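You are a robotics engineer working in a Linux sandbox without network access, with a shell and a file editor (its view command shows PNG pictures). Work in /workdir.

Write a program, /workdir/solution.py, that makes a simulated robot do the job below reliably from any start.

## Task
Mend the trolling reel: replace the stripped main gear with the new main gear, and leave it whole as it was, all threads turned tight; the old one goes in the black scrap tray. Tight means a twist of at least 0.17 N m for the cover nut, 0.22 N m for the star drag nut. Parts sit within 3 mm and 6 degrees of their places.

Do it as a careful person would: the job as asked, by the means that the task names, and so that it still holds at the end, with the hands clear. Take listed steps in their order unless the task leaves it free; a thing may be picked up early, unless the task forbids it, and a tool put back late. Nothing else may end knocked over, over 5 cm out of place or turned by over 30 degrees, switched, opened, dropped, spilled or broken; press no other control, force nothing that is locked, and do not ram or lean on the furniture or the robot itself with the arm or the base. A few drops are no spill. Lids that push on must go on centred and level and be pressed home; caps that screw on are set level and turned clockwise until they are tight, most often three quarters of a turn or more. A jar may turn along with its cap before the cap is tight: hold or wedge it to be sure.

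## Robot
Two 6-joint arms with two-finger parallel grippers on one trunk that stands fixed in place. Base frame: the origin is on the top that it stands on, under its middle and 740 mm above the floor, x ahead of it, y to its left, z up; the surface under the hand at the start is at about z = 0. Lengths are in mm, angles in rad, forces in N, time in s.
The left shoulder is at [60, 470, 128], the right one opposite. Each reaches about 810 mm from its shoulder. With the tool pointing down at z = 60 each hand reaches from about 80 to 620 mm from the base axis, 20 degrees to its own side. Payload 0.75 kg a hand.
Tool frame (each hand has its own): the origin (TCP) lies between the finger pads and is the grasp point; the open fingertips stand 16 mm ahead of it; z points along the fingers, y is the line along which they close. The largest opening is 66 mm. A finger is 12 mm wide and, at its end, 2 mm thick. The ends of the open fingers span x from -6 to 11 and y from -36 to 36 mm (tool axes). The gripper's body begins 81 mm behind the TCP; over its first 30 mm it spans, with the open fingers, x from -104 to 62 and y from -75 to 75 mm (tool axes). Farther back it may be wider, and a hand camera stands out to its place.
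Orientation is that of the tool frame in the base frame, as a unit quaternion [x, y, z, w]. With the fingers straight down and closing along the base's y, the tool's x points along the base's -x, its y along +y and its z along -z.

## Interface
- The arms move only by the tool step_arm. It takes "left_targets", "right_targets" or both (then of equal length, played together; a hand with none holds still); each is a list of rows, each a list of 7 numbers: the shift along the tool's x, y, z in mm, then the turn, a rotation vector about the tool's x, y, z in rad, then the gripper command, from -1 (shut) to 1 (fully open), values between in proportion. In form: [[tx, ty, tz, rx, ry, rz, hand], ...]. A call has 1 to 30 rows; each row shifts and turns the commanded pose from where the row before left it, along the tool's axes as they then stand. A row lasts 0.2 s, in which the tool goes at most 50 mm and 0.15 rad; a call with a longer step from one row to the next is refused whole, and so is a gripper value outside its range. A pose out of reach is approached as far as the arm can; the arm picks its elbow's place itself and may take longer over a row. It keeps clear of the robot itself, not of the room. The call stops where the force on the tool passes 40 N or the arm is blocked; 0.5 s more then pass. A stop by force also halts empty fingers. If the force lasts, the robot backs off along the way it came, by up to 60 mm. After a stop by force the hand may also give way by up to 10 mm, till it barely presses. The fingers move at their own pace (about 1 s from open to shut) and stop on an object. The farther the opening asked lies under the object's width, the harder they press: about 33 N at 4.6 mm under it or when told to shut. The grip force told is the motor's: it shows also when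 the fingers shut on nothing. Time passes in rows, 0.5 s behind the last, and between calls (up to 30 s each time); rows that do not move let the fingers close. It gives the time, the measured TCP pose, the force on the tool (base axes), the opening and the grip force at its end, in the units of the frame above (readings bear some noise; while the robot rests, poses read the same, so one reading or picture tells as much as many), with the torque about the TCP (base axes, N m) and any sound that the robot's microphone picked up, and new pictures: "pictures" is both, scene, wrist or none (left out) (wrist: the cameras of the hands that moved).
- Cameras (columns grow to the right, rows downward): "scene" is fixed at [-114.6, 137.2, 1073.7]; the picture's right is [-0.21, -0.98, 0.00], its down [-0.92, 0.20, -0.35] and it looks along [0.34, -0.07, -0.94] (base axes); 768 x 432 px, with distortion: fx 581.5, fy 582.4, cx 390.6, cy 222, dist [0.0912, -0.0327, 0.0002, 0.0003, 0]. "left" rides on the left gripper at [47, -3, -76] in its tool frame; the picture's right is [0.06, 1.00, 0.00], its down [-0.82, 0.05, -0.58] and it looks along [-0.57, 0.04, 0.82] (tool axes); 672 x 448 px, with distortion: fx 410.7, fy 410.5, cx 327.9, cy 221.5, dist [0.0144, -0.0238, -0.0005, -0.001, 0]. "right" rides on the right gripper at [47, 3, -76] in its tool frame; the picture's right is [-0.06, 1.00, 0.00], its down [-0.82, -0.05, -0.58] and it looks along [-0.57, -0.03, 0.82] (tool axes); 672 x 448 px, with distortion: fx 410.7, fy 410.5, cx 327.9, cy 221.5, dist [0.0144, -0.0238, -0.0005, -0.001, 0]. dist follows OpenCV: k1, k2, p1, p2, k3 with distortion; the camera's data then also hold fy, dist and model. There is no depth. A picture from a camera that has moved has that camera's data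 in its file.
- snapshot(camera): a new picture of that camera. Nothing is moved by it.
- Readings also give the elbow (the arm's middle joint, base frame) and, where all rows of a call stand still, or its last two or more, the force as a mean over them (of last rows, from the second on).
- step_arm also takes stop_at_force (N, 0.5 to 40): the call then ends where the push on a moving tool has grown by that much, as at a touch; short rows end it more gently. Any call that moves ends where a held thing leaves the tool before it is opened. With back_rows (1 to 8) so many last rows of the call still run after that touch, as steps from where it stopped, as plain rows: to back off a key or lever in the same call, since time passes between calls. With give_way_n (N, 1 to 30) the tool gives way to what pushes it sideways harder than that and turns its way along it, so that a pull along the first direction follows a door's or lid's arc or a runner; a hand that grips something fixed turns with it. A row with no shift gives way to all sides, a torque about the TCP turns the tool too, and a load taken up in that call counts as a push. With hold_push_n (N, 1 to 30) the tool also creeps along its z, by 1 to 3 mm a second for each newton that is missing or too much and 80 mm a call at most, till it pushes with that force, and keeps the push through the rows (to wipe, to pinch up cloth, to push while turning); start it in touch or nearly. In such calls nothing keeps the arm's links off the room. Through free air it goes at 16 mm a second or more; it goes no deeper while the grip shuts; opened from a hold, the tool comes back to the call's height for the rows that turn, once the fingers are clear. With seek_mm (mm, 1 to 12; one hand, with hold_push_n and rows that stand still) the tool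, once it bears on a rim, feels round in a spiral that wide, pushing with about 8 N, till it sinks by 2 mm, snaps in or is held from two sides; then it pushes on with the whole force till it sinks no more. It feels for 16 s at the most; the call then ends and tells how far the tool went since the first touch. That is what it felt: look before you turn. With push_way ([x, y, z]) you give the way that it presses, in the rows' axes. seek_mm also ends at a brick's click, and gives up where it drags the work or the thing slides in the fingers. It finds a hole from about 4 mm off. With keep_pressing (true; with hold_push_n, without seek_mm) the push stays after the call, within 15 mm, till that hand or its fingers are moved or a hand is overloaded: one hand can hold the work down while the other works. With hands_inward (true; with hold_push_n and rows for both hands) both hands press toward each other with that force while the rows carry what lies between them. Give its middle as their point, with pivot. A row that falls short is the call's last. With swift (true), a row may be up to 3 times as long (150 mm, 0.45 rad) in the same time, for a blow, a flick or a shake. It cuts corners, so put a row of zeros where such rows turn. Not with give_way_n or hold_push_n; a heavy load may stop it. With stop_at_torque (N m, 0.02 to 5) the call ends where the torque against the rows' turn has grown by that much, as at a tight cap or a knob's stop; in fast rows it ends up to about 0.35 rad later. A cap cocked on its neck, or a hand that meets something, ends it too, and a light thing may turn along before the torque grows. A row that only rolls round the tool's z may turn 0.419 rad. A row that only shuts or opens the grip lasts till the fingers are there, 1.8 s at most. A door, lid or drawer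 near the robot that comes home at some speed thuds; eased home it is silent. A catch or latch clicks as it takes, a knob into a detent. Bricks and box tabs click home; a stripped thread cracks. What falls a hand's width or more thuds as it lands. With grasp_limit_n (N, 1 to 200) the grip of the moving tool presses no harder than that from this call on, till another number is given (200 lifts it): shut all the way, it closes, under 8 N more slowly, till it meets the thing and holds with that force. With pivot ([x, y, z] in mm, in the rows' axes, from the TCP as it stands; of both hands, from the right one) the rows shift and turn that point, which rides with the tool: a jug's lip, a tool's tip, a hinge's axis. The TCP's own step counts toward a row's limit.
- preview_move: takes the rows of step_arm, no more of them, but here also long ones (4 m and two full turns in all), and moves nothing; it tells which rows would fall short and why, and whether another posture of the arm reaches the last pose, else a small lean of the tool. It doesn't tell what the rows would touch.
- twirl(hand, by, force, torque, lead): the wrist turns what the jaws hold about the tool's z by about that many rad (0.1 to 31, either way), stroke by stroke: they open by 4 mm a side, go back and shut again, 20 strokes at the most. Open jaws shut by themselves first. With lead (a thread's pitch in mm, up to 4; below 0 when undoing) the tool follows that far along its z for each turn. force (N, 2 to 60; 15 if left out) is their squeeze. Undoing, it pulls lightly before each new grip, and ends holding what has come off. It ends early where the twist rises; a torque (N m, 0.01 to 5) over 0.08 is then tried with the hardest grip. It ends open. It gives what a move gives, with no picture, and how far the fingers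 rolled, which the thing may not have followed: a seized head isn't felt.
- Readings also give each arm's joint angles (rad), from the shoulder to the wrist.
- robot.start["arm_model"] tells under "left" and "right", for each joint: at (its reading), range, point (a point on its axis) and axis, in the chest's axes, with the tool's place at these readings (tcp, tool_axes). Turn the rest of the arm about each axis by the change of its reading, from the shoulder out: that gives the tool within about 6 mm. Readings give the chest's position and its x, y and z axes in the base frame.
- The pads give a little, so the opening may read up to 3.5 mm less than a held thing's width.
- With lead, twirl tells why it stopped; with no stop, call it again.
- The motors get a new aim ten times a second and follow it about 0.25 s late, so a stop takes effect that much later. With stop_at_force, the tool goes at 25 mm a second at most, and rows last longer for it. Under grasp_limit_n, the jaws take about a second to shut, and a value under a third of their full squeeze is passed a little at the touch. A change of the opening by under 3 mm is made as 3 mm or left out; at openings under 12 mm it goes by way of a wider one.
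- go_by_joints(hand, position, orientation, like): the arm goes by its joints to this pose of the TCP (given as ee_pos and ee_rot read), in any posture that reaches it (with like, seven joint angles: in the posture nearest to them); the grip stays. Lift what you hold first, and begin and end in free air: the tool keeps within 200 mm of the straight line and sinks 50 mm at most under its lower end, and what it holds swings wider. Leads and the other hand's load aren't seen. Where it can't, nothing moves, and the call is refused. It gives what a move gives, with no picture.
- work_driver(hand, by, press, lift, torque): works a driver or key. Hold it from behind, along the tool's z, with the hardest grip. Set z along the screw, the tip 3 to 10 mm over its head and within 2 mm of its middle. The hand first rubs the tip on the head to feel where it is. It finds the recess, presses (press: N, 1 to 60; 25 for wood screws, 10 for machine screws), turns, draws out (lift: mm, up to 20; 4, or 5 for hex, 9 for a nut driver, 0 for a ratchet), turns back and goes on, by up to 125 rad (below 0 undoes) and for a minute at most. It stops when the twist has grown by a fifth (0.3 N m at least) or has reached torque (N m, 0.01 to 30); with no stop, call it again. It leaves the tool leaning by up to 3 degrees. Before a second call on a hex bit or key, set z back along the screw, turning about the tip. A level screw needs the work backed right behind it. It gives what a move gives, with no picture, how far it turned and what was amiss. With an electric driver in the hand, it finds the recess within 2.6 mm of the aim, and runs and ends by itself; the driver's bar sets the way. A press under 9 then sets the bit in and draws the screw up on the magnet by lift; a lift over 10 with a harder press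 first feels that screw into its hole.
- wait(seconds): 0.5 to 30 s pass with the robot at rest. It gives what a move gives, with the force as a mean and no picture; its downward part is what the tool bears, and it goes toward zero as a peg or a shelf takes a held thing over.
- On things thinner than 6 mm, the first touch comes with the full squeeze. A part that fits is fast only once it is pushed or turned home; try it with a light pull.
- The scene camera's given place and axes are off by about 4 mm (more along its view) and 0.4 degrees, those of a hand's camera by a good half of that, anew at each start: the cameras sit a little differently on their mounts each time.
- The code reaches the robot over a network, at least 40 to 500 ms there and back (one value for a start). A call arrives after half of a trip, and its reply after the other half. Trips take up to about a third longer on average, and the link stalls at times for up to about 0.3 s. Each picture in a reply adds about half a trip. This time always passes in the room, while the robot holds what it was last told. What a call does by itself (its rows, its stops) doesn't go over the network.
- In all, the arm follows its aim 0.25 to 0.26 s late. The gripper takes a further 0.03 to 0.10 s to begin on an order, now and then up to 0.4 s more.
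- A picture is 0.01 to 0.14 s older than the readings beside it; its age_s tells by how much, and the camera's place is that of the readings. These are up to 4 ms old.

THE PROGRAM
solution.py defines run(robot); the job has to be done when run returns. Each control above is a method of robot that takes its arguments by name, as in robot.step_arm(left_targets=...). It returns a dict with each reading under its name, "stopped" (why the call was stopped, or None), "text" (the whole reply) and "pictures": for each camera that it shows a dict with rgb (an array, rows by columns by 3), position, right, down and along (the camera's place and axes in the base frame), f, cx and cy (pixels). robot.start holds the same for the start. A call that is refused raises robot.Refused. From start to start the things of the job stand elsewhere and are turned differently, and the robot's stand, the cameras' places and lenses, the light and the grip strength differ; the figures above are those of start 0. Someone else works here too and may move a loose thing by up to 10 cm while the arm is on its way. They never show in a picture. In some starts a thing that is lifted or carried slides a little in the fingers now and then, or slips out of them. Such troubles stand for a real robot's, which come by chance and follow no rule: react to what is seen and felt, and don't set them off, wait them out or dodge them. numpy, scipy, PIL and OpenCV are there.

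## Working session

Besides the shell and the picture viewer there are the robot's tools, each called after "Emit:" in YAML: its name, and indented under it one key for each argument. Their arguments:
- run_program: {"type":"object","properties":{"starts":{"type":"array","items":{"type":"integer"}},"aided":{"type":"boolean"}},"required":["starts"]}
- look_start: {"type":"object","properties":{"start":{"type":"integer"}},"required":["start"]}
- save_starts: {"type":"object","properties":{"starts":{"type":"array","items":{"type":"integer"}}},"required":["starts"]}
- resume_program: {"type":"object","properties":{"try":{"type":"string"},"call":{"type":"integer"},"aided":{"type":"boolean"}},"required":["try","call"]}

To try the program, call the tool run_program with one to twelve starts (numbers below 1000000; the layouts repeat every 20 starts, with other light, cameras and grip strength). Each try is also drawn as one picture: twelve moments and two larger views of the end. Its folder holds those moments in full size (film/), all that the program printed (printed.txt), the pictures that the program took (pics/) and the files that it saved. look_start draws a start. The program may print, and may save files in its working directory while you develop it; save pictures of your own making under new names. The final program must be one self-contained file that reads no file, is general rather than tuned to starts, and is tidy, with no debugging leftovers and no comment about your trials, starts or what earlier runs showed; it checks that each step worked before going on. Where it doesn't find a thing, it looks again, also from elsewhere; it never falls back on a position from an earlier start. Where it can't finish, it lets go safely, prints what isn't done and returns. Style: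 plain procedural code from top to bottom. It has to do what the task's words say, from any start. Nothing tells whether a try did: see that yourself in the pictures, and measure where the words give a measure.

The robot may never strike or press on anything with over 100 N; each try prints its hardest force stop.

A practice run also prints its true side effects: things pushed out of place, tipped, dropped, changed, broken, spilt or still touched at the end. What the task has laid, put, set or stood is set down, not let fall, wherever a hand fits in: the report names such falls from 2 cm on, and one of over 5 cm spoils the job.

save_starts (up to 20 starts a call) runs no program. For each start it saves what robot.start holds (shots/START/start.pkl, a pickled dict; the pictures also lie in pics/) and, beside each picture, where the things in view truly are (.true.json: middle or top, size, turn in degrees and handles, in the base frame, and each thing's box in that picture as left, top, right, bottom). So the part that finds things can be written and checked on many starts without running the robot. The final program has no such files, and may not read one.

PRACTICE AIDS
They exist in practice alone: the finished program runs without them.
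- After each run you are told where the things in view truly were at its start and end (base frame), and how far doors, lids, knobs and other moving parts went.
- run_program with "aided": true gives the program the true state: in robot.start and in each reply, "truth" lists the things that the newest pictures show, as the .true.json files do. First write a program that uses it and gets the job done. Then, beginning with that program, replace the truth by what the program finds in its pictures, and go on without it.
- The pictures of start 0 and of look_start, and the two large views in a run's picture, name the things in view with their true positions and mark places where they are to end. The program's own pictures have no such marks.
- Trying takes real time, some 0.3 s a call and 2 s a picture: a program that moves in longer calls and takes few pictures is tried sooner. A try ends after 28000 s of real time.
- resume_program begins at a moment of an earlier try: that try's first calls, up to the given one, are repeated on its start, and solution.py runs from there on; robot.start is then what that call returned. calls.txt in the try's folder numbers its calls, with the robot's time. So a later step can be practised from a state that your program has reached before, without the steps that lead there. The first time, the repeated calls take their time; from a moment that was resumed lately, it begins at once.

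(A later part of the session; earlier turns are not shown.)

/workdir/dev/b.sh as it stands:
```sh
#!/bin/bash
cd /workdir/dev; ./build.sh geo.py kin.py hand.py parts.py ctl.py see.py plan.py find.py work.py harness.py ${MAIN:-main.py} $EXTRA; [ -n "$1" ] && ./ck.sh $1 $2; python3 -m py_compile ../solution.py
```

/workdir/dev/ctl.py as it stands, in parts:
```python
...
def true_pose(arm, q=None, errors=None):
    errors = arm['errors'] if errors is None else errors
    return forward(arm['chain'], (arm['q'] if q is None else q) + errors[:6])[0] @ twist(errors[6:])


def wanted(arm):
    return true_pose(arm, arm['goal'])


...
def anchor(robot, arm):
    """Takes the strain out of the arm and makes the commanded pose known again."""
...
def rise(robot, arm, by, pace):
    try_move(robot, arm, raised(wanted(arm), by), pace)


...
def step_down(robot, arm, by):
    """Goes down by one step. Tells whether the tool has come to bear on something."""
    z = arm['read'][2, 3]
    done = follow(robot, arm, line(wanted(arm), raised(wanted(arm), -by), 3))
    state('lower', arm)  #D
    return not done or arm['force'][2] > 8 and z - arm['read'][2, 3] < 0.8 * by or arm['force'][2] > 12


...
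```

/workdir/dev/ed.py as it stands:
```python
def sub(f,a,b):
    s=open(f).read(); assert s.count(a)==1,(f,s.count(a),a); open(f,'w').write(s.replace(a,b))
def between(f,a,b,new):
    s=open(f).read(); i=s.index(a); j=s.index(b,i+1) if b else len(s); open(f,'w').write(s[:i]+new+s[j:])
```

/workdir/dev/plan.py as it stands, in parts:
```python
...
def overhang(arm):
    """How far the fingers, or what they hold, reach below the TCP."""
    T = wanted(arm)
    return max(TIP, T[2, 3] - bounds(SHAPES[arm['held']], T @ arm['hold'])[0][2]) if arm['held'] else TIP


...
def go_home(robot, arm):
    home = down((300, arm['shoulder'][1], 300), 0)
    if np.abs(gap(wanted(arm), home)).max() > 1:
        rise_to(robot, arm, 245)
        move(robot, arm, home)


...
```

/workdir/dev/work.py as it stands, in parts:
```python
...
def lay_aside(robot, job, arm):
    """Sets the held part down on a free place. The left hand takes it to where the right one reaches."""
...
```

```bash
cd /workdir/dev; cat work.py main.py harness.py sab.py sab2.py
```

```text
from find import *


# ---------------------------------------------------------------- picking up and setting down

def shut_on(robot, arm, name, P, G, width):
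    """Closes the grip G on the part that is at P, where it is that wide. Gives its pose in the tool's frame."""
    set_grip(robot, arm, 0)
    state('grip ' + name, arm)  #D
    if not -4 < arm['width'] - width < (11 if name == 'star' else 4):
        raise Trouble('the fingers have missed the ' + TITLES[name])
    hold = inv(true_pose(arm)) @ P
    hold[1, 3] -= apply(hold @ G, (PAD, 0, TIP - 4.5))[1]  # the fingers have centred it
    arm['span'] = min(width, arm['width'])
    anchor(robot, arm)
    return hold


def open_up(robot, arm):
    anchor(robot, arm)
    arm['held'] = None
    set_grip(robot, arm, max(arm['grip'], arm['opening']))


def pick_up(robot, job, arm, name):
    """Picks up a part that lies about. Tells whether it is held from straight above."""
    arm['grip'] = OPEN
    for _ in range(3):
        grip = choose_grip(job, arm, name)
        if grip is None:
            raise Trouble('the hand has no room to take the ' + TITLES[name])
        job['lying'][name], G = grip['P'], grip['G']
        dbg('GRIP', arm['side'], name, grip['straight'], 'lean', np.degrees(np.arcsin(-(grip['P'] @ G)[2, 0])).round(), grip['opening'])  #D
        arm['grip'] = arm['opening'] = grip['opening']
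        travel(robot, job, arm, backed(grip['P'] @ G, 55))
        if see_lying(robot, job, arm, name, 30) < 9:
            break
    move(robot, arm, backed(job['lying'][name] @ G, 22), 1.5, 15)
    if see_lying(robot, job, arm, name, 6) > 30:
        raise Trouble('the %s lies otherwise than it seemed' % TITLES[name])
    move(robot, arm, job['lying'][name] @ G, 0.9, 6)
    arm['hold'], arm['held'] = shut_on(robot, arm, name, job['lying'][name], G, grip['width']), name
    del job['lying'][name]
    rise(robot, arm, 4, 2)
    move(robot, arm, backed(wanted(arm), 20 if grip['straight'] else 50), pace=6)
    return grip['straight']


def set_down(robot, job, arm, T, spot):
    """Lowers the held part onto spot with the hand turned like T, feeling for the table, and lets go of it there."""
    name = arm['held']
    travel(robot, job, arm, raised(T, 40))
    see_held(robot, arm)
    move(robot, arm, raised(placing(arm, T, spot), 36), 3)
    height = 36
    while height > -14 and not step_down(robot, arm, 7 if height > 13 else 2.5):
        height = bounds(SHAPES[name], true_pose(arm) @ arm['hold'])[0][2] - spot[2]
    dbg('set', name, round(height, 1))  #D
    if not -14 < height < 13:
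        job['barred'].append(([lathe([(15, 0), (15, 30)], seen=False)], frame(spot)))
        raise Trouble('the %s does not come to rest on the table' % TITLES[name])
    job['lying'][name] = settled(name, true_pose(arm) @ arm['hold'])
    open_up(robot, arm)
    move(robot, arm, backed(wanted(arm), 45), pace=10)
    see_lying(robot, job, arm, name, 15)


def lay_aside(robot, job, arm):
    """Sets the held part down on a free place. The left hand takes it to where the right one reaches."""
    if arm is job['left']:
        spot = np.array([apply(arm['reel'], (-30, 0, 0))[0] + 130, 0, 0])
    else:
        spot = PARTS[arm['held']]['spot'] if best_rest(arm['held'], arm['hold'])[0] == UPRIGHT else TURNING_SPOT
    set_down(robot, job, arm, *choose_place(job, arm, spot, 240, 7))


# ---------------------------------------------------------------- taking parts off the reel

STAR_PLAY = 41.0


def reach_for(robot, job, arm, name, turn=0.0):
    """Brings the open fingers round a part that is on the reel."""
    def goal():
        seated(job, name)
        return arm['reel'] @ job['on'][name] @ grasp(name, turn)

    arm['grip'] = OPEN
    travel(robot, job, arm, raised(goal(), max(22, 226 - goal()[2, 3])))
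    check_reel(robot, job, arm, name)
    arm['grip'] = arm['opening'] = PARTS[name]['opening']
    move(robot, arm, raised(goal(), 16), 1.5, 20)
    see_reel(robot, job, arm, name)
    move(robot, arm, goal(), 1.0, 5)
    state('at ' + name, arm)  #D


def draw_off(robot, job, arm, name, hold):
    """Lifts a gripped part off its shaft."""
    arm['held'], arm['hold'] = name, hold
    del job['on'][name]
    rise(robot, arm, 14, 3)
    state('drawn', arm)  #D
    rise_to(robot, arm, over_reel(job, arm), 8)
    see_held(robot, arm)


def pull_off(robot, job, arm, name):
    reach_for(robot, job, arm, name)
    draw_off(robot, job, arm, name, shut_on(robot, arm, name, arm['reel'] @ job['on'][name], grasp(name), PARTS[name]['width']))


def stroke_of(job, arm, name, way):
    """The hand's turn against a nut at which a stroke begins, and the stroke's length. way: 1 to do up, -1 to undo."""
    if name == 'nut':
        return way * 0.9 - yaw_of(job['on'].get(name, frame())), 1.8
    notch = PARTS[name]['period']
    wrist = way * wrap(bearing(arm, arm['reel'][:3, 3]) - heading_of(arm['reel'] @ job['on'].get(name, frame()) @ grasp(name)))
    back = np.floor((2.7 + wrist) / notch) * notch
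    return way * back, 2.7 - wrist + back


def regrip(robot, job, arm, name, by, way, sight):
    """Lets go of a nut that has turned clockwise by that much and goes back for the next stroke. Gives that stroke's length."""
    seat = PARTS[name]['seat']
    P = job['on'][name] @ frame((0, 0, -PITCH * by / TURN), -by if name == 'star' else 0)
    P[2, 3] = np.clip(P[2, 3], seat[2, 3], seat[2, 3] + THREAD)
    job['on'][name] = P
    turn, stroke = stroke_of(job, arm, name, way)
    set_grip(robot, arm, PARTS[name]['opening'])
    roll(robot, arm, wrap(bearing(arm, (arm['reel'] @ P)[:3, 3]) - heading_of(arm['reel'] @ P @ grasp(name, turn))) - arm['goal'][5])
    if sight:
        check_reel(robot, job, arm, name)
    move(robot, arm, arm['reel'] @ job['on'][name] @ grasp(name, turn), 1.3)
    return stroke


def engage(robot, job, arm, name, firm):
    """Closes on a nut for a stroke. The star is driven with some play unless it must be held firmly."""
    P = arm['reel'] @ job['on'][name]
    if firm or name != 'star':
        return shut_on(robot, arm, name, P, grasp(name), PARTS[name]['width'])
    set_grip(robot, arm, STAR_PLAY)
    return inv(wanted(arm)) @ P


def unscrew(robot, job, arm, name):
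    """Turns a nut off its thread, pulling lightly over the last turn, and lifts it off once it comes free."""
    turn, stroke = stroke_of(job, arm, name, -1)
    reach_for(robot, job, arm, name, turn)
    left = (PARTS[name]['seat'][2, 3] + THREAD - job['on'][name][2, 3]) / PITCH * TURN
    for n in range(45):
        pull = left < 1
        hold = engage(robot, job, arm, name, pull)
        z, wrist = arm['read'][2, 3], arm['q'][5]
        if pull:
            screw(robot, arm, hold, -1.6, 3, stop_at_torque=0.9, hold_push_n=2, push_way=[0, 0, -1])
            anchor(robot, arm)
        else:
            screw(robot, arm, hold, -stroke, stop_at_torque=0.9)
        by = arm['q'][5] - wrist
        left += by
        state('roll %.2f' % (left / TURN), arm)  #D
        if pull and arm['read'][2, 3] > z + 4 - PITCH * by / TURN:
            return draw_off(robot, job, arm, name, hold)
        if left < -3 * TURN:
            break
        stroke = regrip(robot, job, arm, name, by, -1, name == 'star' or n % 3 == 2)
    raise Trouble('the %s does not come off' % TITLES[name])


def fetch(robot, job, name):
    """Gets a part into the right hand, held from straight above, wherever and however it is."""
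    right = job['right']
    for _ in range(6):
        if name not in job['on'] and name not in job['lying']:
            locate(robot, job, name)
        if name in job['on']:
            take_turn(robot, job, right)
            return (unscrew if PARTS[name]['tight'] else pull_off)(robot, job, right, name)
        arm = arm_for(job, job['lying'][name][:3, 3])
        if choose_grip(job, arm, name) is None:
            arm = other_arm(job, arm)
        take_turn(robot, job, arm)
        if pick_up(robot, job, arm, name) and arm is right:
            return None
        lay_aside(robot, job, arm)
    raise Trouble('the %s can not be stood up' % TITLES[name])


# ---------------------------------------------------------------- putting parts on the reel

def seek(robot, arm):
    """Lets the held part feel round on what it has caught on."""
    anchor(robot, arm)
    play(robot, arm, [arm['aim']] * 3, hold_push_n=4, seek_mm=3)
    state('SEEK', arm)  #D
    anchor(robot, arm)


def slide_on(robot, job, arm, turn, stop):
    """Threads the held part on its shaft and lowers it until it rests, at about the height stop."""
    def goal(z):
        return arm['reel'] @ frame((*PARTS[name]['seat'][:2, 3], z), turn) @ inv(arm['hold'])

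    def height():
        return (inv(arm['reel']) @ true_pose(arm) @ arm['hold'])[2, 3]

    name = arm['held']
    tip = shaft_top(name) - (38 if name == 'cover' else 0)
    travel(robot, job, arm, raised(goal(0), over_reel(job, arm) + 8 - goal(0)[2, 3]))
    for _ in range(3):
        move(robot, arm, goal(tip + 14), 1.5, 10)
        see_held(robot, arm)
        if name not in ('new', 'cover') and not see_reel(robot, job, arm, moved=1.0):  # these two hide the reel
            raise Trouble('the reel is not where it was')
        move(robot, arm, goal(tip + 3), 0.6, 3)
        state('over tip', arm)  #D
        for _ in range(4):
            while not step_down(robot, arm, 2 if height() > tip - 3 else 7 if height() > stop + 12 else 2.5):
                if height() < stop - 9:
                    raise Trouble('the %s has passed its shaft' % TITLES[name])
            if height() > stop + 2.5:
                see_held(robot, arm)
            dbg('rests', name, round(height() - stop, 1))  #D
            if height() < stop + 2.5:
                return
            seek(robot, arm)
        if height() < tip - 4:
            return
        rise(robot, arm, 10, 4)
    raise Trouble('the %s does not go on' % TITLES[name])


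def leave(robot, job, arm, name):
    """Opens the fingers, draws back and checks that the part sits in its place."""
    open_up(robot, arm)
    rise(robot, arm, 20, 6)
    rise_to(robot, arm, 226, 15)
    set_grip(robot, arm, OPEN)
    check_reel(robot, job, arm, name)
    if not seated(job, name):
        raise Trouble('the %s is not down in its place' % TITLES[name])
    if name == 'crank' and abs(wrap(yaw_of(job['on'][name]), np.pi)) > 0.06:
        raise Trouble('the crank sits askew')


def press_home(robot, arm):
    for _ in range(12):
        if arm['snapped'] or not follow(robot, arm, [raised(wanted(arm), -2)]):
            break
        state('press', arm)  #D


def put_on(robot, job, arm, name):
    seat, arm['snapped'] = PARTS[name]['seat'], False
    slide_on(robot, job, arm, 0, seat[2, 3] + (name == 'cap'))
    if name == 'cap':
        press_home(robot, arm)
    job['on'][name] = seat
    leave(robot, job, arm, name)
    if name == 'cap' and not arm['snapped']:
        raise Trouble('the crank cap has not snapped home')


def tighten(robot, arm, hold, aim, running):
    """Turns on in small steps until the twist beyond the running one reaches aim, or the pads slip. Gives the twist reached."""
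    twists = []
    for _ in range(12):
        screw(robot, arm, hold, 0.05)
        state('tight', arm)  #D
        twists.append(arm['torque'][2] - running)
        if sum(t > aim for t in twists) == 2:
            break
    return sorted(twists)[-2]


def screw_on(robot, job, arm, name):
    """Sets a nut on its thread, runs it down until the twist rises, and tightens it."""
    seat, (needed, aim) = PARTS[name]['seat'], PARTS[name]['tight']
    turn, stroke = stroke_of(job, arm, name, 1)
    slide_on(robot, job, arm, turn, seat[2, 3] + THREAD)
    job['on'][name], hold, arm['held'] = raised(seat, THREAD) @ frame(yaw=turn if name == 'star' else 0), arm['hold'], None
    anchor(robot, arm)
    turned, running, reached, snug = 0.0, [], [], False
    for n in range(45):
        starting, wrist = job['on'][name][2, 3] > seat[2, 3] + THREAD - 1, arm['q'][5]
        if snug:
            reached.append(tighten(robot, arm, hold, aim, np.median(running or [0.05])))
            snug = reached[-1] > 0.1
        elif screw(robot, arm, hold, stroke, stop_at_torque=0.15, **(dict(hold_push_n=2) if starting else {})):
            running.append(arm['torque'][2])
        else:
            snug = True
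        if starting:
            anchor(robot, arm)
        by = arm['q'][5] - wrist
        turned += by
        state('roll %.2f %s' % (turned / TURN, np.round(reached, 2)), arm)  #D
        if snug and reached and (reached[-1] > 0.85 * aim or sum(t > 0.1 for t in reached) == 3) or turned > 12 * TURN:
            break
        stroke = regrip(robot, job, arm, name, by, 1, snug or name == 'star' or n % 3 == 2)
        hold = engage(robot, job, arm, name, snug or job['on'][name][2, 3] > seat[2, 3] + THREAD - 1)
    job['on'][name] = job['on'][name] @ frame(yaw=-by if name == 'star' else 0)
    leave(robot, job, arm, name)
    dbg('TIGHT', name, np.round(reached, 2), round(turned / TURN, 2))  #D
    if max(reached, default=0) < needed or turned < 4 * TURN:
        raise Trouble('the %s is not tight' % TITLES[name])
from work import *


# ---------------------------------------------------------------- the job

def take_off(robot, job, name):
    fetch(robot, job, name)
    lay_aside(robot, job, job['right'])


def scrap(robot, job, name):
    """Lays a part in the scrap tray, after a last look at the tray from above it."""
    def aim():
        spot = job['lying']['tray'][:3, 3] + (0, 0, 4)
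        return choose_place(dict(job, barred=job['barred'][:1]), arm, spot, 20, 1)

    arm = job['right']
    if 'tray' not in job['lying']:
        locate(robot, job, 'tray')
    fetch(robot, job, name)
    travel(robot, job, arm, raised(aim()[0], 60))
    see_lying(robot, job, arm, 'tray', 20)
    set_down(robot, job, arm, *aim())
    see_lying(robot, job, arm, 'tray', 10)
    low, high = bounds(SHAPES[name], inv(job['lying']['tray']) @ job['lying'][name])
    if max(*-low[:2], *high[:2]) > 68 or high[2] > 32:
        raise Trouble('the %s does not lie in the scrap tray' % TITLES[name])


def put_back(robot, job, name):
    fetch(robot, job, name)
    (screw_on if PARTS[name]['tight'] else put_on)(robot, job, job['right'], name)


def free_hands(robot, job):
    """After a mishap: lays aside what a hand still holds, opens the fingers and lifts the hands."""
    for arm in (job['left'], job['right']):
        anchor(robot, arm)
        if arm['held']:
            lay_aside(robot, job, arm)
        open_up(robot, arm)
        if arm['read'][2, 3] < 200:
            try_move(robot, arm, backed(wanted(arm), 40), 8)
        rise_to(robot, arm, 245, 15)
        set_grip(robot, arm, OPEN)


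def find_reel_again(robot, job):
    """Makes sure that the reel still stands where it stood."""
    right = job['right']
    if right['calibrated']:
        take_turn(robot, job, right)
        move(robot, right, right['reel'] @ down((20, 0, 255), np.pi))
        if see_reel(robot, job, right):
            return
    job['last']['reel'] = right['reel'][:3, 3]
    find_reel(robot, job, 'reel')


def find_tray_again(robot, job):
    """Notes the place of the scrap tray anew, since a falling part can push it."""
    if 'tray' in job['lying']:
        P = job['lying']['tray']
        score, P = refit(job, job['right'], view_of(robot, job, P[:3, 3], 0.8, 190), 'tray', P, 40)
        dbg('tray', round(score, 2), gap(job['lying']['tray'], P) * (1, 1, 1, 57, 57, 57), P[:3, 3], tr(NAMES['tray']))  #D
        if score > 0.72:
            job['lying']['tray'] = P


def attempt(robot, job, step, name):
    """Does one step, starting it afresh after a mishap. Tells whether it got done."""
    for tries in range(7):
        try:
            if tries:
                free_hands(robot, job)
            if tries and step is not find_reel:
                find_reel_again(robot, job)
                find_tray_again(robot, job)
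            step(robot, job, name)
            return True
        except (Trouble, robot.Refused) as trouble:
            print('Mishap: %s.' % trouble)
            dbg('TROUBLE', trouble, true_pose(job['right'])[:3, 3])  #D
            for arm in (job['left'], job['right']):
                if arm['slipped']:
                    job['last'][arm['slipped']], arm['slipped'] = true_pose(arm)[:3, 3], None
    return False


def withdraw(robot, job):
    try:
        free_hands(robot, job)
        go_home(robot, job['left'])
        go_home(robot, job['right'])
    except (Trouble, robot.Refused) as trouble:
        print('The hands could not be drawn back: %s.' % trouble)


STEPS = ([(find_reel, 'reel', 'find the %s'), (find_leaflet, 'leaflet', 'find the %s'), (locate, 'tray', 'find the %s')]
         + [(take_off, name, 'take off the %s') for name in ('cap', 'crank', 'star', 'sleeve', 'nut', 'cover', 'drum')]
         + [(scrap, 'old', 'put the %s in the scrap tray')]
         + [(put_back, name, 'fit the %s') for name in ('new', 'drum', 'cover', 'nut', 'sleeve', 'star', 'crank', 'cap')])


def run(robot):
    robot = Counting(robot)  #D
    left, right = new_arm(robot, 'left'), new_arm(robot, 'right')
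    # on: the parts on the reel, in its frame. lying: things on the table. last: where a lost thing was last.
    # fixed: the robot's body and the leaflet. barred: other space to keep out of.
    job = dict(left=left, right=right, on={name: PARTS[name]['seat'] for name in PARTS if name != 'new'}, lying={}, last={},
               fixed=[(MAST, frame()), (ARM_BASE, frame(left['shoulder'])), (ARM_BASE, frame(right['shoulder']))],
               barred=[(BEHIND_MAST, frame())])
    job = DEV['job'] = resumed(robot) or job  #D
    for k, (step, name, _) in enumerate(STEPS):
        if skip(job, k): continue  #D
        if not attempt(robot, job, step, name):
            print('Not done: %s.' % '; '.join(words % TITLES[thing] for _, thing, words in STEPS[k:]))
            break
        job['done'] = k + 1; checkpoint(job, step.__name__ + ' ' + name)  #D
    else:
        print('The reel is mended.')
    withdraw(robot, job)
import pickle, glob, os, time
np.set_printoptions(precision=2, suppress=True, linewidth=200)
DEV = dict(calls=0, shots=0, reply=None, job=None, truths={})
NAMES = dict(cap='crank cap', crank='reel crank', star='star drag nut', sleeve='spacer sleeve', nut='cover nut', cover='side cover', drum='drag drum', old='stripped main gear', new='new main gear', tray='black scrap tray', leaflet='gear change leaflet')
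def skip(job, k): return k < job.get('done', 0)
def dbg(*a):
    with open('log.txt', 'a') as f: print(f"[{DEV['calls']}]", *a, file=f)
def keep(cam, job, arm, tag='', show=(), **more):
    c = {k: v for k, v in cam.items() if k not in ('edge', 'hand', 'rgb') and isinstance(k, str)}
    c['hand_n'] = len(cam['hand']); c['side'] = next((s for s in ('left', 'right') if s in job and len(cam['hand']) and np.allclose(cam['hand'][0][1], finger_items(inv(job[s]['mount']), job[s]['width'])[0][1])), None)
    if c['side']: arm = dict(job[c['side']], reel=arm['reel'])
    c['png'] = cv2.imencode('.png', cam['rgb'])[1]; c['show'] = list(show)
    pickle.dump(dict(cam=c, reel=arm.get('reel'), on=dict(job.get('on', {}), reel=np.eye(4)), lying=dict(job.get('lying', {})), width=arm['width'], mount=arm['mount'], side=arm['side'], tag=tag, held=arm['held'], hold=arm.get('hold'),
                     truth=DEV['reply'].get('truth'), truths=DEV['truths'], leaflet=job['fixed'][3][1] if len(job['fixed']) > 3 else None, **more), open(f"cam_{DEV['calls']:03d}.pkl", 'wb'))
def truth(name):
    return DEV['truths'].get(name)
def tr(name):
    t = truth(name); return t and (t['centre'], t['yaw'], t['tilt'])
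class Counting:
    def __init__(s, robot): s._r = robot; s.start = robot.start; s.Refused = robot.Refused; s._see(robot.start)
    def _see(s, r):
        DEV['reply'] = r
        for t in r.get('truth') or ():
            if 'centre' in t: DEV['truths'][t['name']] = t
    def __getattr__(s, n):
        def f(**k):
            r = sabotage(s, k) if n == 'step_arm' and SABOTAGE else None
            if r is None: r = getattr(s._r, n)(**k); DEV['calls'] += 1
            s._see(r)
            for l in r['text'].split('\n'):
                if 'heard' in l: dbg('HEARD', l[:200])
            return r
        return f
def checkpoint(job, name):
    pickle.dump((job, DEV['calls'], DEV.get('truths')), open(f"ck_{DEV['calls']:04d}.pkl", 'wb')); dbg('== checkpoint', name, 'call', DEV['calls'], 'cpu', round(time.process_time()))
def resumed(robot):
    if robot.start['clock'] > 0:
        import base64, zlib
        job, DEV['calls'], DEV['truths'] = pickle.loads(zlib.decompress(base64.b64decode(SAVED))); DEV['job'] = job; return job
def state(tag, arm):
    T = true_pose(arm); job = DEV['job']
    if arm['reel'] is not None and np.linalg.norm(T[:2, 3] - arm['reel'][:2, 3]) < 80: T = inv(arm['reel']) @ T
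    extra = [l[:300] for l in arm['text'].split('\n') if not l.startswith(('left_', 'right_', 'chest', 'clock', 'truth', 'right joints', 'left joints'))]
    dbg(tag, 'pad', apply(T, (PAD, 0, TIP)).round(1), 'z', (T[:2, 2] * 57.3).round(1), 'lag', (gap(arm['read'], arm['aim']) * (1, 1, 1, 57, 57, 57)).round(1), 'w', arm['width'], 'F', arm['force'], arm['torque'], 'roll', round(arm['q'][5], 2), *extra)
def shot(robot, job, arm, tag=''):
    cam = look(robot, arm); keep(cam, job, arm, tag); return cam
SABOTAGE = 0
def sabotage(s, k):
    job = DEV['job']
    if not job: return None
    rng = DEV.setdefault('rng', np.random.default_rng(int(abs(s.start['right_ee_pos'][0] * 10 + s.start['left_ee_pos'][2] * 1000 + SALT))))
    side = 'left' if 'left_targets' in k else 'right'
    name, rows = job[side]['held'], k[side + '_targets']
    key = (name, job.get('done', 0))
    if name is None: return None
    plan = DEV.setdefault('plan', {})
    if key not in plan: plan[key] = int(rng.integers(*ROWS)) if rng.random() < SABOTAGE and name in VICTIMS else -1
    if plan[key] < 0 or len(k) > 1: return None
    if plan[key] > len(rows): plan[key] -= len(rows); return None
    n, plan[key] = max(plan[key], 1), -1
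    wide = min(1.0, 2 * (job[side]['width'] + 16) / OPEN - 1)
    extra = (rows[n:n + 2] + [[0.0] * 7] * 2)[:2]
    rows = rows[:n][-24:] if n <= 24 else None
    if rows is None: return None
    r = s._r.step_arm(**{side + '_targets': rows + [list(e[:6]) + [wide] for e in extra] + [[0.0] * 6 + [wide]] * 2}); DEV['calls'] += 1
    dbg('SABOTAGE', name, r[side + '_ee_pos'])
    return dict(r, stopped='the held thing left the tool')
SALT, ROWS, VICTIMS = 0, (6, 40), list(PARTS)
SABOTAGE, VICTIMS = 0.5, ['crank', 'star', 'nut', 'cover', 'drum', 'old', 'new']
SABOTAGE, VICTIMS, ROWS = 1.0, ['crank', 'star'], (6, 18)
STEPS = STEPS[:6]
_attempt = attempt
def attempt(robot, job, step, name):
    ok = _attempt(robot, job, step, name)
    if not ok:
        print('FAILED', name); dbg('FAILED', name, tr(NAMES[name])); job['last'].pop(name, None); job['lying'].pop(name, None)
        try: free_hands(robot, job)
        except Trouble: return False
    return name not in job['on']
_locate = locate
def locate(robot, job, name):
    if DEV.setdefault('gone', {}).get(name): raise Trouble('gone')
    try: return _locate(robot, job, name)
    except Trouble as t:
        if 'nowhere' in str(t): DEV['gone'][name] = 1
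        raise
```

```bash
cd /workdir/dev; export OMP_NUM_THREADS=1; python3 - <<'E'
from ed import *
sub('main.py', '''def free_hands(robot, job):
    """After a mishap: lays aside what a hand still holds, opens the fingers and lifts the hands."""
    for arm in (job['left'], job['right']):
        anchor(robot, arm)
        if arm['held']:
            lay_aside(robot, job, arm)
''', '''def put_down(robot, job, arm):
    """Lays aside what a hand holds or, failing that, lowers it from the hand's home until it bears on something."""
    try:
        lay_aside(robot, job, arm)
    except Trouble:
        if not arm['held']:
            raise
        go_home(robot, arm)
        rise(robot, arm, overhang(arm) + 65 - wanted(arm)[2, 3], 25)
        while wanted(arm)[2, 3] > overhang(arm) - 20 and not step_down(robot, arm, 4):
            pass
        job['last'][arm['held']] = true_pose(arm)[:3, 3]


def free_hands(robot, job):
    """After a mishap: puts down what a hand still holds, opens the fingers and lifts the hands."""
    for arm in (job['left'], job['right']):
        anchor(robot, arm)
        if arm['held']:
            put_down(robot, job, arm)
''')
E
./b.sh; cat c4.py c5.py; ls /workdir /workdir/runs 2>/dev/null | tail -30; df -h /workdir | tail -1
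```

```text
from vw import *
import ctl; ctl.dbg=lambda *a:None
from plan import *
import time
class R: pass
def mkjob(n):
    r=R(); r.start=pickle.load(open(f'/workdir/shots/{n}/start.pkl','rb'))
    d=json.load(open(f'/workdir/shots/{n}/pics/000_scene.true.json')); d=[v for v in d.values() if isinstance(v,list)][0]
    g={t['name']:t for t in d if 'centre' in t}; F=lambda t,z=0:frame((*t['centre'][:2],z),np.radians(t['yaw']))
    job=dict(on={n:p['seat'] for n,p in PARTS.items() if n!='new'},lying=dict(tray=F(g['black scrap tray'])),last={},right=new_arm(r,'right'),left=new_arm(r,'left'))
    for s in('left','right'): job[s]['reel']=F(g['trolling reel'])@frame((30,0,0))
    job['barred']=[(BEHIND_MAST,frame())]; job['fixed']=[(MAST,frame()),(ARM_BASE,frame(job['left']['shoulder'])),(ARM_BASE,frame(job['right']['shoulder'])),(LEAFLET_STAND,F(g.get('gear change leaflet',dict(centre=(520,-80),yaw=-90)))@frame(yaw=np.pi/2)@frame((-96.5,0,0)))]; job['new']=F(g['new main gear'],4)
    return job
def at(arm,T): arm['q']=arm['goal']=posture(arm,within_reach(arm,T))
def take(job,arm,name,g):
    at(arm,g['P']@g['G']); arm['held'],arm['hold'],arm['opening']=name,inv(g['G']),g['opening']; job['lying'].pop(name,0)
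def put(job,arm,spot,reach,margin):
    T,p=choose_place(job,arm,spot,reach,margin); name=arm['held']; job['lying'][name]=settled(name,T@arm['hold']); arm['held']=None; return T,p
if __name__=='__main__':
  for n in range(20):
    job=mkjob(n); r,l=job['right'],job['left']; out=[]; t0=time.time()
    for name in 'cap crank star sleeve nut cover drum old'.split():
        take(job,r,name,dict(P=r['reel']@job['on'].pop(name),G=grasp(name),opening=PARTS[name]['opening']))
        s=PARTS[name]['spot'] if name!='old' else job['lying']['tray'][:3,3]+(0,0,4)
        T,p=put(job,r,s,*((150,7) if name!='old' else (20,1)))
        tn=wrap(heading_of(T)-bearing(r,p))
        if np.abs(p-s).max()>0 or abs(tn)>.01: out.append((name,(p-s)[:2].tolist(),round(float(tn),1)))
    job['lying']['new']=job['new']
    g=choose_grip(job,l,'new'); out.append((g['straight'],round(float(wrap(heading_of(g['P']@g['G'])-bearing(l,g['P'][:3,3]))),1))); take(job,l,'new',g)
    c=apply(l['reel'],(-30,0,0)); s=np.array([c[0]+130,0,0]); T,p=put(job,l,s,250,7); out.append(('hand',(p-c)[:2].round().tolist(),round(float(heading_of(T)),1)))
    for name in 'new drum cover nut sleeve star crank cap'.split():
        g=choose_grip(job,r,name); tn=wrap(heading_of(g['P']@g['G'])-bearing(r,g['P'][:3,3]))
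        if not g['straight'] or abs(tn)>.05: out.append((name,g['straight'],round(float(tn),1)))
        del job['lying'][name]; job['on'][name]=PARTS[name]['seat']
    print(n,*out,'%.0fs'%(time.time()-t0),flush=True)
from c4 import *
from find import resting
from collections import Counter
rng=np.random.default_rng(int(sys.argv[1])); order='cap crank star sleeve nut cover drum old'.split()
tally=Counter(); t00=time.time()
for it in range(int(sys.argv[2])):
    n=rng.integers(20); job=mkjob(n); r,l=job['right'],job['left']
    name=rng.choice(sys.argv[3:] or ['cap','crank','sleeve','nut','cap','crank','sleeve','nut','drum','star','old','cover'])
    for m in order[:order.index(name)]: job['on'].pop(m); job['lying'][m]=frame(PARTS[m]['spot'])
    job['on'].pop(name)
    tilt=rng.choice(list(LOOKS[name][1])); zone=rng.choice(['reel','way','park'])
    while True:
        c={'reel':r['reel'][:3,3],'way':r['reel'][:3,3]+rng.uniform()*(PARTS[name]['spot']-r['reel'][:3,3]),'park':PARTS[name]['spot']}[zone]
        p=c+(*rng.normal(size=2)*(80 if zone=='reel' else 35),0)
        R=resting(SHAPES[name],np.radians(tilt),rng.uniform(0,TURN)); P=None
        for z in (0,4.2,21.3,92.2,130.2):
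            Q=frame(p+(0,0,z))@R
            if not collide([(SHAPES[name],Q)],things(job,r)+job['fixed'],0.05):
                dot=[(([lathe([(1,-1),(1,1)])]),frame(p+(0,0,z)))]
                if z==0 or collide(dot,things(job,r),0): P=Q
                break
        if P is not None and np.linalg.norm(p[:2]-(20,-20))>65: break
    job['lying'][name]=P; trace=[]; t0=time.time(); res='loop'
    for k in range(5):
        at(r,down((300,-470,300),0)); at(l,down((300,470,300),0))
        g=choose_grip(job,r,name); arm=r
        if g is None: g=choose_grip(job,l,name); arm=l
        if g is None: res='nogrip'; break
        trace.append(arm['side'][0]+'%d'%np.degrees(np.arcsin(-(g['P']@g['G'])[2,0])))
        if g['straight'] and arm is r: res='ok'; break
        take(job,arm,name,g); c=apply(l['reel'],(-30,0,0))
        try: T,q=put(job,arm,PARTS[name]['spot'] if arm is r else np.array([c[0]+130,0,0]),240,7)
        except Trouble: res='noplace'; break
        P2=job['lying'][name]; tl=np.degrees(np.arccos(np.clip(P2[2,2],-1,1))); trace.append('>%d'%tl)
        job['lying'][name]=frame((0,0,-bounds(SHAPES[name],P2)[0][2]))@P2
    tally[zone,res,k]+=1
    if res!='ok' or it<10 or time.time()-t0>30: print(n,name,tilt,zone,(inv(r['reel'])@P)[:3,3].round(),P[:3,3].round(),res,*trace,'%.0fs'%(time.time()-t0),flush=True)
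    if time.time()-t00>480: break
print(sorted((str(k[0]),k[1],k[2],v) for k,v in tally.items()))
032_start10
032_start7
032_start8
032_start9
033_start101
033_start102
033_start104
033_start106
033_start111
033_start112
033_start113
033_start114
034_start115
034_start116
034_start117
034_start118
034_start119
034_start120
035_start121
035_start122
035_start123
035_start124
035_start125
035_start126
036_start127
036_start128
036_start129
036_start130
036_start131
036_start132
/dev/vda        252G  7.1G   75G   9% /
```

```bash
cd /workdir/dev; export OMP_NUM_THREADS=1; (timeout 550 python3 c4.py > /tmp/c4.txt 2>&1 &) ; timeout 560 python3 c5.py 7 150; cat /tmp/c4.txt
```

```text
18 nut 90 park [477.  42.  12.] [ 319. -556.   12.] ok r46 >90 r-26 >0 r0 1s
18 cap 90 park [434. -61.  10.] [ 210. -534.   10.] ok r-33 >0 r0 0s
14 nut 180 way [290.  44.  25.] [ 310. -366.   25.] ok r-32 >90 r-34 >0 r0 0s
14 nut 75 park [507.  34.   8.] [ 327. -582.    8.] ok r24 >90 r-34 >0 r0 0s
8 cap 0 way [212.  36.   4.] [ 193. -308.    4.] ok r0 0s
5 crank 93 reel [-76. -31. 142.] [139. -14. 142.] ok r-33 >0 r0 0s
10 nut 180 park [492. -37.  25.] [ 370. -546.   25.] ok r-32 >90 r-25 >0 r0 1s
13 cap 90 way [412.  77.  10.] [ 227. -437.   10.] ok r-5 >90 r-34 >0 r0 1s
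8 nut 75 way [127.  99.   8.] [ 267. -232.    8.] ok r-15 >0 r0 1s
0 drum 0 reel [ 64. -64.  21.] [ 219. -128.   21.] ok r0 0s
1 sleeve 90 reel [79. 42.  9.] [ 191. -210.    9.] nogrip 1s
13 star 90 reel [-18. -77.  46.] [80. -5. 46.] nogrip 2s
6 cap 90 way [ 97. -18.  10.] [127. -99.  10.] nogrip 2s
15 star 90 way [101.   3.  24.] [ 168. -109.   24.] nogrip 1s
14 star 180 way [233.  -0.  16.] [ 259. -314.   16.] nogrip 2s
14 cap 90 reel [ -53. -133.   10.] [ 92. -46.  10.] nogrip 4s
6 cap 0 reel [ 35. -72.  21.] [ 87. -27.  21.] nogrip 13s
17 sleeve 0 reel [  6. -96.   0.] [136.  -7.   0.] nogrip 6s
0 nut 90 reel [-44. 127.  12.] [314.  70.  12.] noplace l-33 18s
[('park', 'ok', 0, 10), ('park', 'ok', 1, 14), ('park', 'ok', 2, 27), ('reel', 'nogrip', 0, 5), ('reel', 'noplace', 0, 1), ('reel', 'ok', 0, 10), ('reel', 'ok', 1, 20), ('reel', 'ok', 2, 17), ('way', 'nogrip', 0, 3), ('way', 'ok', 0, 8), ('way', 'ok', 1, 14), ('way', 'ok', 2, 20), ('way', 'ok', 3, 1)]
0 (True, 0.0) ('hand', [145.0, 14.0], -2.6) ('new', True, 0.8) ('cover', True, 0.1) 1s
1 (True, 0.0) ('hand', [130.0, 94.0], -1.0) ('cover', True, 0.1) 1s
2 (True, 0.0) ('hand', [130.0, 43.0], -1.5) ('new', True, 0.3) ('cover', True, 0.1) 1s
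3 (True, 0.0) ('hand', [130.0, -41.0], -1.7) ('cover', True, 0.1) 1s
4 (True, 0.0) ('hand', [130.0, -25.0], -0.7) ('new', True, 0.3) ('cover', True, 0.1) 1s
5 (True, 0.0) ('hand', [130.0, 65.0], -1.5) ('new', True, 0.3) ('cover', True, 0.1) 1s
6 (True, 0.0) ('hand', [130.0, -22.0], -1.7) ('new', True, 0.3) ('cover', True, 0.1) 1s
7 (True, 0.0) ('hand', [130.0, -7.0], -1.3) ('new', True, 0.5) ('cover', True, 0.1) 1s
8 (True, 0.0) ('hand', [130.0, 63.0], -1.5) ('new', True, -0.3) ('cover', True, 0.1) 1s
9 (True, 0.0) ('hand', [130.0, -36.0], -1.5) ('new', True, 0.3) ('cover', True, 0.1) 1s
10 (True, 0.0) ('hand', [130.0, 54.0], -1.1) ('cover', True, 0.1) 1s
11 (True, 0.0) ('hand', [130.0, -29.0], -1.7) ('new', True, 0.3) ('cover', True, 0.1) 1s
12 (True, 0.0) ('hand', [130.0, 61.0], -1.1) ('cover', True, 0.1) 1s
13 (True, 0.0) ('hand', [130.0, -6.0], -1.5) ('new', True, 0.3) ('cover', True, 0.1) 1s
14 (True, 0.0) ('hand', [130.0, 53.0], -1.2) ('cover', True, 0.1) 1s
15 (True, 0.0) ('hand', [130.0, -12.0], -0.8) ('new', True, 0.3) ('cover', True, 0.1) 1s
16 (True, 0.0) ('hand', [130.0, 9.0], -1.2) ('new', True, -0.3) ('cover', True, 0.1) 1s
17 (True, 0.0) ('hand', [130.0, -27.0], -1.6) ('new', True, -0.3) ('cover', True, 0.1) 1s
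18 (True, 0.0) ('hand', [130.0, 68.0], -1.1) ('cover', True, 0.1) 1s
19 (True, 0.0) ('hand', [130.0, 13.0], -1.3) ('new', True, 0.3) ('cover', True, 0.1) 1s
```

```bash
cd /workdir/dev; echo "SABOTAGE, VICTIMS = 0.55, ['nut', 'cover', 'drum', 'old', 'new']" > sab.py; EXTRA=sab.py ./b.sh; tail -3 ../solution.py
```

```text
        print('The reel is mended.')
    withdraw(robot, job)
SABOTAGE, VICTIMS = 0.55, ['nut', 'cover', 'drum', 'old', 'new']
```

Emit:
run_program:
  starts: [133,134,135,136,137,138]
  aided: true

```text
start 133: the program ran to its end; ended at 2222 s after 1431 calls; force stops 0; side effects: none; picture: runs/037_start133/film.png
truly, at the start (base frame, mm): trolling reel middle [157.0, 6.0, 96.0], turned -91.0 degrees; new main gear middle [172.0, 286.0, 13.0], turned -85.0 degrees; side cover middle [157.0, 4.0, 117.0], turned -91.0 degrees; reel crank middle [156.0, -24.0, 187.0], turned -91.0 degrees; cover nut middle [157.0, 16.0, 142.0], turned -91.0 degrees; star drag nut middle [156.0, -24.0, 164.0], turned -91.0 degrees; crank cap middle [156.0, -24.0, 189.0], turned -91.0 degrees; black scrap tray top [150.0, -231.0, 4.0], turned -88.0 degrees; gear change leaflet middle [464.0, -34.0, 133.0], turned -85.0 degrees; black scrap tray middle [150.0, -231.0, 15.0], turned -88.0 degrees; decoy motor middle [480.0, 390.0, 27.0], turned 102.0 degrees; white spares tray middle [172.0, 286.0, 8.0], turned -85.0 degrees
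truly, at the end (base frame, mm): trolling reel middle [156.0, 2.0, 96.0], turned -91.0 degrees; new main gear middle [155.0, -27.0, 105.0], turned -105.0 degrees; side cover middle [157.0, 0.0, 117.0], turned -91.0 degrees; reel crank middle [156.0, -28.0, 187.0], turned 89.0 degrees; cover nut middle [156.0, 12.0, 143.0], turned 84.0 degrees; star drag nut middle [155.0, -28.0, 164.0], turned -27.0 degrees; crank cap middle [155.0, -28.0, 189.0], turned -93.0 degrees; stripped main gear middle [149.0, -255.0, 13.0], turned -114.0 degrees; black scrap tray top [150.0, -253.0, 4.0], turned -95.0 degrees; decoy motor middle [480.0, 390.0, 27.0], turned 102.0 degrees; white spares tray middle [172.0, 287.0, 8.0], turned -85.0 degrees; black scrap tray middle [150.0, -253.0, 15.0], turned -95.0 degrees
Mishap: the crank has slipped from the fingers.
Mishap: the cover nut has slipped from the fingers.
Mishap: the drag drum has slipped from the fingers.
Mishap: the stripped gear has slipped from the fingers.
Mishap: the new gear has slipped from the fingers.
Mishap: the drag drum has slipped from the fingers.
Mishap: the side cover has slipped from the fingers.
The reel is mended.

start 134: the program ran to its end; ended at 4959 s after 1364 calls; force stops 0; side effects: none; picture: runs/037_start134/film.png
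truly, at the start (base frame, mm): trolling reel middle [227.0, -53.0, 96.0], turned -83.0 degrees; new main gear middle [255.0, 216.0, 13.0], turned -105.0 degrees; side cover middle [228.0, -55.0, 117.0], turned -83.0 degrees; reel crank middle [231.0, -83.0, 187.0], turned -83.0 degrees; cover nut middle [226.0, -43.0, 142.0], turned -83.0 degrees; star drag nut middle [231.0, -83.0, 164.0], turned -83.0 degrees; crank cap middle [231.0, -83.0, 189.0], turned -83.0 degrees; black scrap tray top [223.0, -284.0, 4.0], turned -88.0 degrees; black scrap tray middle [223.0, -284.0, 15.0], turned -88.0 degrees; white spares tray middle [255.0, 216.0, 8.0], turned -105.0 degrees; gear change leaflet middle [565.0, -97.0, 133.0], turned -91.0 degrees; decoy motor middle [580.0, 340.0, 27.0], turned 102.0 degrees
truly, at the end (base frame, mm): trolling reel middle [227.0, -53.0, 96.0], turned -83.0 degrees; new main gear middle [231.0, -83.0, 105.0], turned -82.0 degrees; drag drum middle [232.0, -82.0, 119.0], turned 113.0 degrees; side cover middle [409.0, -306.0, 24.0], turned -85.0 degrees; spacer sleeve middle [290.0, -547.0, 8.0], turned 161.0 degrees; reel crank middle [286.0, -623.0, 18.0], turned 146.0 degrees; cover nut middle [343.0, -549.0, 13.0], turned 63.0 degrees; star drag nut middle [272.0, -475.0, 6.0], turned -121.0 degrees; crank cap middle [243.0, -545.0, 9.0], turned 156.0 degrees; stripped main gear middle [217.0, -279.0, 13.0], turned -136.0 degrees; black scrap tray top [221.0, -284.0, 4.0], turned -89.0 degrees; black scrap tray middle [221.0, -284.0, 15.0], turned -89.0 degrees; white spares tray middle [256.0, 217.0, 8.0], turned -105.0 degrees; decoy motor middle [580.0, 340.0, 27.0], turned 102.0 degrees
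Mishap: the drag drum has slipped from the fingers.
Mishap: the stripped gear has slipped from the fingers.
Mishap: the drag drum is not where it was.
Mishap: the drag drum has slipped from the fingers.
Mishap: the side cover has slipped from the fingers.
Mishap: the side cover is not where it was.
Mishap: the side cover is not where it was.
Mishap: the side cover is not where it was.
Mishap: the side cover is not where it was.
Mishap: the side cover is not where it was.
Mishap: the side cover is not where it was.
Not done: fit the side cover; fit the cover nut; fit the spacer sleeve; fit the star drag nut; fit the crank; fit the crank cap.

start 135: the program ran to its end; ended at 5248 s after 1536 calls; force stops 0; side effects: none; picture: runs/037_start135/film.png
truly, at the start (base frame, mm): trolling reel middle [217.0, 12.0, 96.0], turned -113.0 degrees; new main gear middle [249.0, 229.0, 13.0], turned -83.0 degrees; side cover middle [216.0, 10.0, 117.0], turned -113.0 degrees; reel crank middle [205.0, -16.0, 187.0], turned -113.0 degrees; cover nut middle [220.0, 21.0, 142.0], turned -113.0 degrees; star drag nut middle [205.0, -16.0, 164.0], turned -113.0 degrees; crank cap middle [205.0, -16.0, 189.0], turned -113.0 degrees; black scrap tray top [213.0, -221.0, 4.0], turned -89.0 degrees; black scrap tray middle [213.0, -221.0, 15.0], turned -89.0 degrees; gear change leaflet middle [570.0, -55.0, 133.0], turned -92.0 degrees; white spares tray middle [249.0, 229.0, 8.0], turned -83.0 degrees; decoy motor middle [580.0, 390.0, 27.0], turned 102.0 degrees
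truly, at the end (base frame, mm): trolling reel middle [217.0, 12.0, 96.0], turned -113.0 degrees; new main gear middle [205.0, -16.0, 105.0], turned 2.0 degrees; drag drum middle [205.0, -15.0, 119.0], turned 150.0 degrees; side cover middle [408.0, -221.0, 24.0], turned 169.0 degrees; spacer sleeve middle [293.0, -546.0, 8.0], turned 163.0 degrees; reel crank middle [287.0, -619.0, 18.0], turned 146.0 degrees; cover nut middle [342.0, -544.0, 13.0], turned -29.0 degrees; star drag nut middle [272.0, -474.0, 6.0], turned -177.0 degrees; crank cap middle [241.0, -546.0, 9.0], turned 156.0 degrees; stripped main gear middle [212.0, -231.0, 13.0], turned -122.0 degrees; black scrap tray top [213.0, -231.0, 4.0], turned -90.0 degrees; white spares tray middle [249.0, 229.0, 8.0], turned -83.0 degrees; black scrap tray middle [213.0, -231.0, 15.0], turned -90.0 degrees; decoy motor middle [580.0, 390.0, 27.0], turned 102.0 degrees
Mishap: the cover nut has slipped from the fingers.
Mishap: the cover nut has slipped from the fingers.
Mishap: the drag drum has slipped from the fingers.
Mishap: the new gear has slipped from the fingers.
Mishap: the drag drum has slipped from the fingers.
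Mishap: the side cover has slipped from the fingers.
Mishap: the side cover is not where it was.
Mishap: the side cover is not where it was.
Mishap: the side cover is not where it was.
Mishap: the side cover is not where it was.
Mishap: the side cover is not where it was.
Mishap: the side cover is not where it was.
Not done: fit the side cover; fit the cover nut; fit the spacer sleeve; fit the star drag nut; fit the crank; fit the crank cap.

start 136: the program ran to its end; ended at 2326 s after 1349 calls; force stops 0; side effects: none; picture: runs/037_start136/film.png
truly, at the start (base frame, mm): trolling reel middle [203.0, -9.0, 96.0], turned -79.0 degrees; new main gear middle [218.0, 235.0, 13.0], turned -78.0 degrees; side cover middle [203.0, -11.0, 117.0], turned -79.0 degrees; spacer sleeve middle [208.0, -39.0, 150.0], turned -79.0 degrees; reel crank middle [208.0, -39.0, 187.0], turned -79.0 degrees; cover nut middle [201.0, 0.0, 142.0], turned -79.0 degrees; star drag nut middle [208.0, -39.0, 164.0], turned -79.0 degrees; crank cap middle [208.0, -39.0, 189.0], turned -79.0 degrees; black scrap tray top [168.0, -281.0, 4.0], turned -88.0 degrees; black scrap tray middle [168.0, -281.0, 15.0], turned -88.0 degrees; gear change leaflet middle [525.0, -120.0, 133.0], turned -90.0 degrees; decoy motor middle [530.0, 340.0, 27.0], turned 102.0 degrees; white spares tray middle [218.0, 235.0, 8.0], turned -78.0 degrees
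truly, at the end (base frame, mm): trolling reel middle [203.0, -8.0, 96.0], turned -79.0 degrees; new main gear middle [209.0, -37.0, 105.0], turned -25.0 degrees; side cover middle [205.0, -10.0, 117.0], turned -79.0 degrees; spacer sleeve middle [210.0, -38.0, 150.0], turned -81.0 degrees; reel crank middle [210.0, -37.0, 187.0], turned -79.0 degrees; cover nut middle [202.0, 2.0, 143.0], turned -117.0 degrees; star drag nut middle [209.0, -37.0, 164.0], turned 26.0 degrees; crank cap middle [209.0, -37.0, 189.0], turned -81.0 degrees; stripped main gear middle [165.0, -300.0, 13.0], turned -118.0 degrees; black scrap tray top [165.0, -299.0, 4.0], turned -96.0 degrees; black scrap tray middle [165.0, -299.0, 15.0], turned -96.0 degrees; decoy motor middle [530.0, 340.0, 27.0], turned 102.0 degrees; white spares tray middle [218.0, 235.0, 8.0], turned -78.0 degrees
Mishap: the side cover has slipped from the fingers.
Mishap: the drag drum has slipped from the fingers.
Mishap: the stripped gear has slipped from the fingers.
Mishap: the drag drum has slipped from the fingers.
Mishap: the cover nut has slipped from the fingers.
The reel is mended.

start 137: the program ran to its end; ended at 1236 s after 632 calls; force stops 0; side effects: none; picture: runs/037_start137/film.png
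truly, at the start (base frame, mm): trolling reel middle [233.0, 27.0, 96.0], turned -91.0 degrees; new main gear middle [257.0, 236.0, 13.0], turned -74.0 degrees; side cover middle [233.0, 25.0, 117.0], turned -91.0 degrees; spacer sleeve middle [232.0, -3.0, 150.0], turned -91.0 degrees; reel crank middle [232.0, -3.0, 187.0], turned -91.0 degrees; cover nut middle [233.0, 37.0, 142.0], turned -91.0 degrees; star drag nut middle [232.0, -3.0, 164.0], turned -91.0 degrees; crank cap middle [232.0, -3.0, 189.0], turned -91.0 degrees; black scrap tray top [260.0, -224.0, 4.0], turned -89.0 degrees; black scrap tray middle [260.0, -224.0, 15.0], turned -89.0 degrees; gear change leaflet middle [550.0, -71.0, 133.0], turned -88.0 degrees; white spares tray middle [257.0, 236.0, 8.0], turned -74.0 degrees
truly, at the end (base frame, mm): trolling reel middle [233.0, 27.0, 96.0], turned -91.0 degrees; new main gear middle [257.0, 236.0, 13.0], turned -74.0 degrees; side cover middle [233.0, 25.0, 117.0], turned -91.0 degrees; spacer sleeve middle [294.0, -549.0, 8.0], turned 163.0 degrees; reel crank middle [293.0, -624.0, 18.0], turned 147.0 degrees; cover nut middle [230.0, -287.0, 15.0], turned -69.0 degrees; star drag nut middle [276.0, -476.0, 6.0], turned 178.0 degrees; black scrap tray top [263.0, -234.0, 4.0], turned -86.0 degrees; black scrap tray middle [263.0, -234.0, 15.0], turned -86.0 degrees; white spares tray middle [257.0, 236.0, 8.0], turned -74.0 degrees; decoy motor middle [580.0, 390.0, 27.0], turned 102.0 degrees
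Mishap: the cover nut has slipped from the fingers.
Mishap: the hand has no room to take the cover nut.
Mishap: the hand has no room to take the cover nut.
Mishap: the hand has no room to take the cover nut.
Mishap: the hand has no room to take the cover nut.
Mishap: the hand has no room to take the cover nut.
Mishap: the hand has no room to take the cover nut.
Not done: take off the cover nut; take off the side cover; take off the drag drum; put the stripped gear in the scrap tray; fit the new gear; fit the drag drum; fit the side cover; fit the cover nut; fit the spacer sleeve; fit the star drag nut; fit the crank; fit the crank cap.

start 138: the program ran to its end; ended at 4553 s after 996 calls; force stops 0; side effects: none; picture: runs/037_start138/film.png
truly, at the start (base frame, mm): trolling reel middle [173.0, -68.0, 96.0], turned -78.0 degrees; new main gear middle [193.0, 199.0, 13.0], turned -113.0 degrees; side cover middle [174.0, -70.0, 117.0], turned -78.0 degrees; reel crank middle [180.0, -97.0, 187.0], turned -78.0 degrees; cover nut middle [171.0, -58.0, 142.0], turned -78.0 degrees; star drag nut middle [180.0, -97.0, 164.0], turned -78.0 degrees; crank cap middle [180.0, -97.0, 189.0], turned -78.0 degrees; black scrap tray top [191.0, -276.0, 4.0], turned -86.0 degrees; black scrap tray middle [191.0, -276.0, 15.0], turned -86.0 degrees; decoy motor middle [530.0, 340.0, 27.0], turned 102.0 degrees; white spares tray middle [193.0, 199.0, 8.0], turned -113.0 degrees
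truly, at the end (base frame, mm): trolling reel middle [173.0, -68.0, 96.0], turned -78.0 degrees; new main gear middle [193.0, 199.0, 13.0], turned -113.0 degrees; drag drum middle [180.0, -97.0, 119.0], turned -78.0 degrees; side cover middle [332.0, -120.0, 24.0], turned 51.0 degrees; spacer sleeve middle [270.0, -555.0, 8.0], turned 159.0 degrees; reel crank middle [266.0, -631.0, 18.0], turned 143.0 degrees; cover nut middle [322.0, -557.0, 13.0], turned 29.0 degrees; star drag nut middle [255.0, -456.0, 6.0], turned -118.0 degrees; crank cap middle [224.0, -553.0, 9.0], turned 153.0 degrees; stripped main gear middle [180.0, -97.0, 105.0], turned -78.0 degrees; black scrap tray top [189.0, -275.0, 4.0], turned -86.0 degrees; black scrap tray middle [189.0, -275.0, 15.0], turned -86.0 degrees; decoy motor middle [530.0, 340.0, 27.0], turned 102.0 degrees; white spares tray middle [193.0, 199.0, 8.0], turned -113.0 degrees
Mishap: the cover nut has slipped from the fingers.
Mishap: the side cover has slipped from the fingers.
Mishap: the side cover is not where it was.
Mishap: the side cover is nowhere to be seen.
Mishap: the side cover is nowhere to be seen.
Mishap: the side cover is not where it was.
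Mishap: the side cover is not where it was.
Mishap: the side cover is nowhere to be seen.
Not done: take off the side cover; take off the drag drum; put the stripped gear in the scrap tray; fit the new gear; fit the drag drum; fit the side cover; fit the cover nut; fit the spacer sleeve; fit the star drag nut; fit the crank; fit the crank cap.
```

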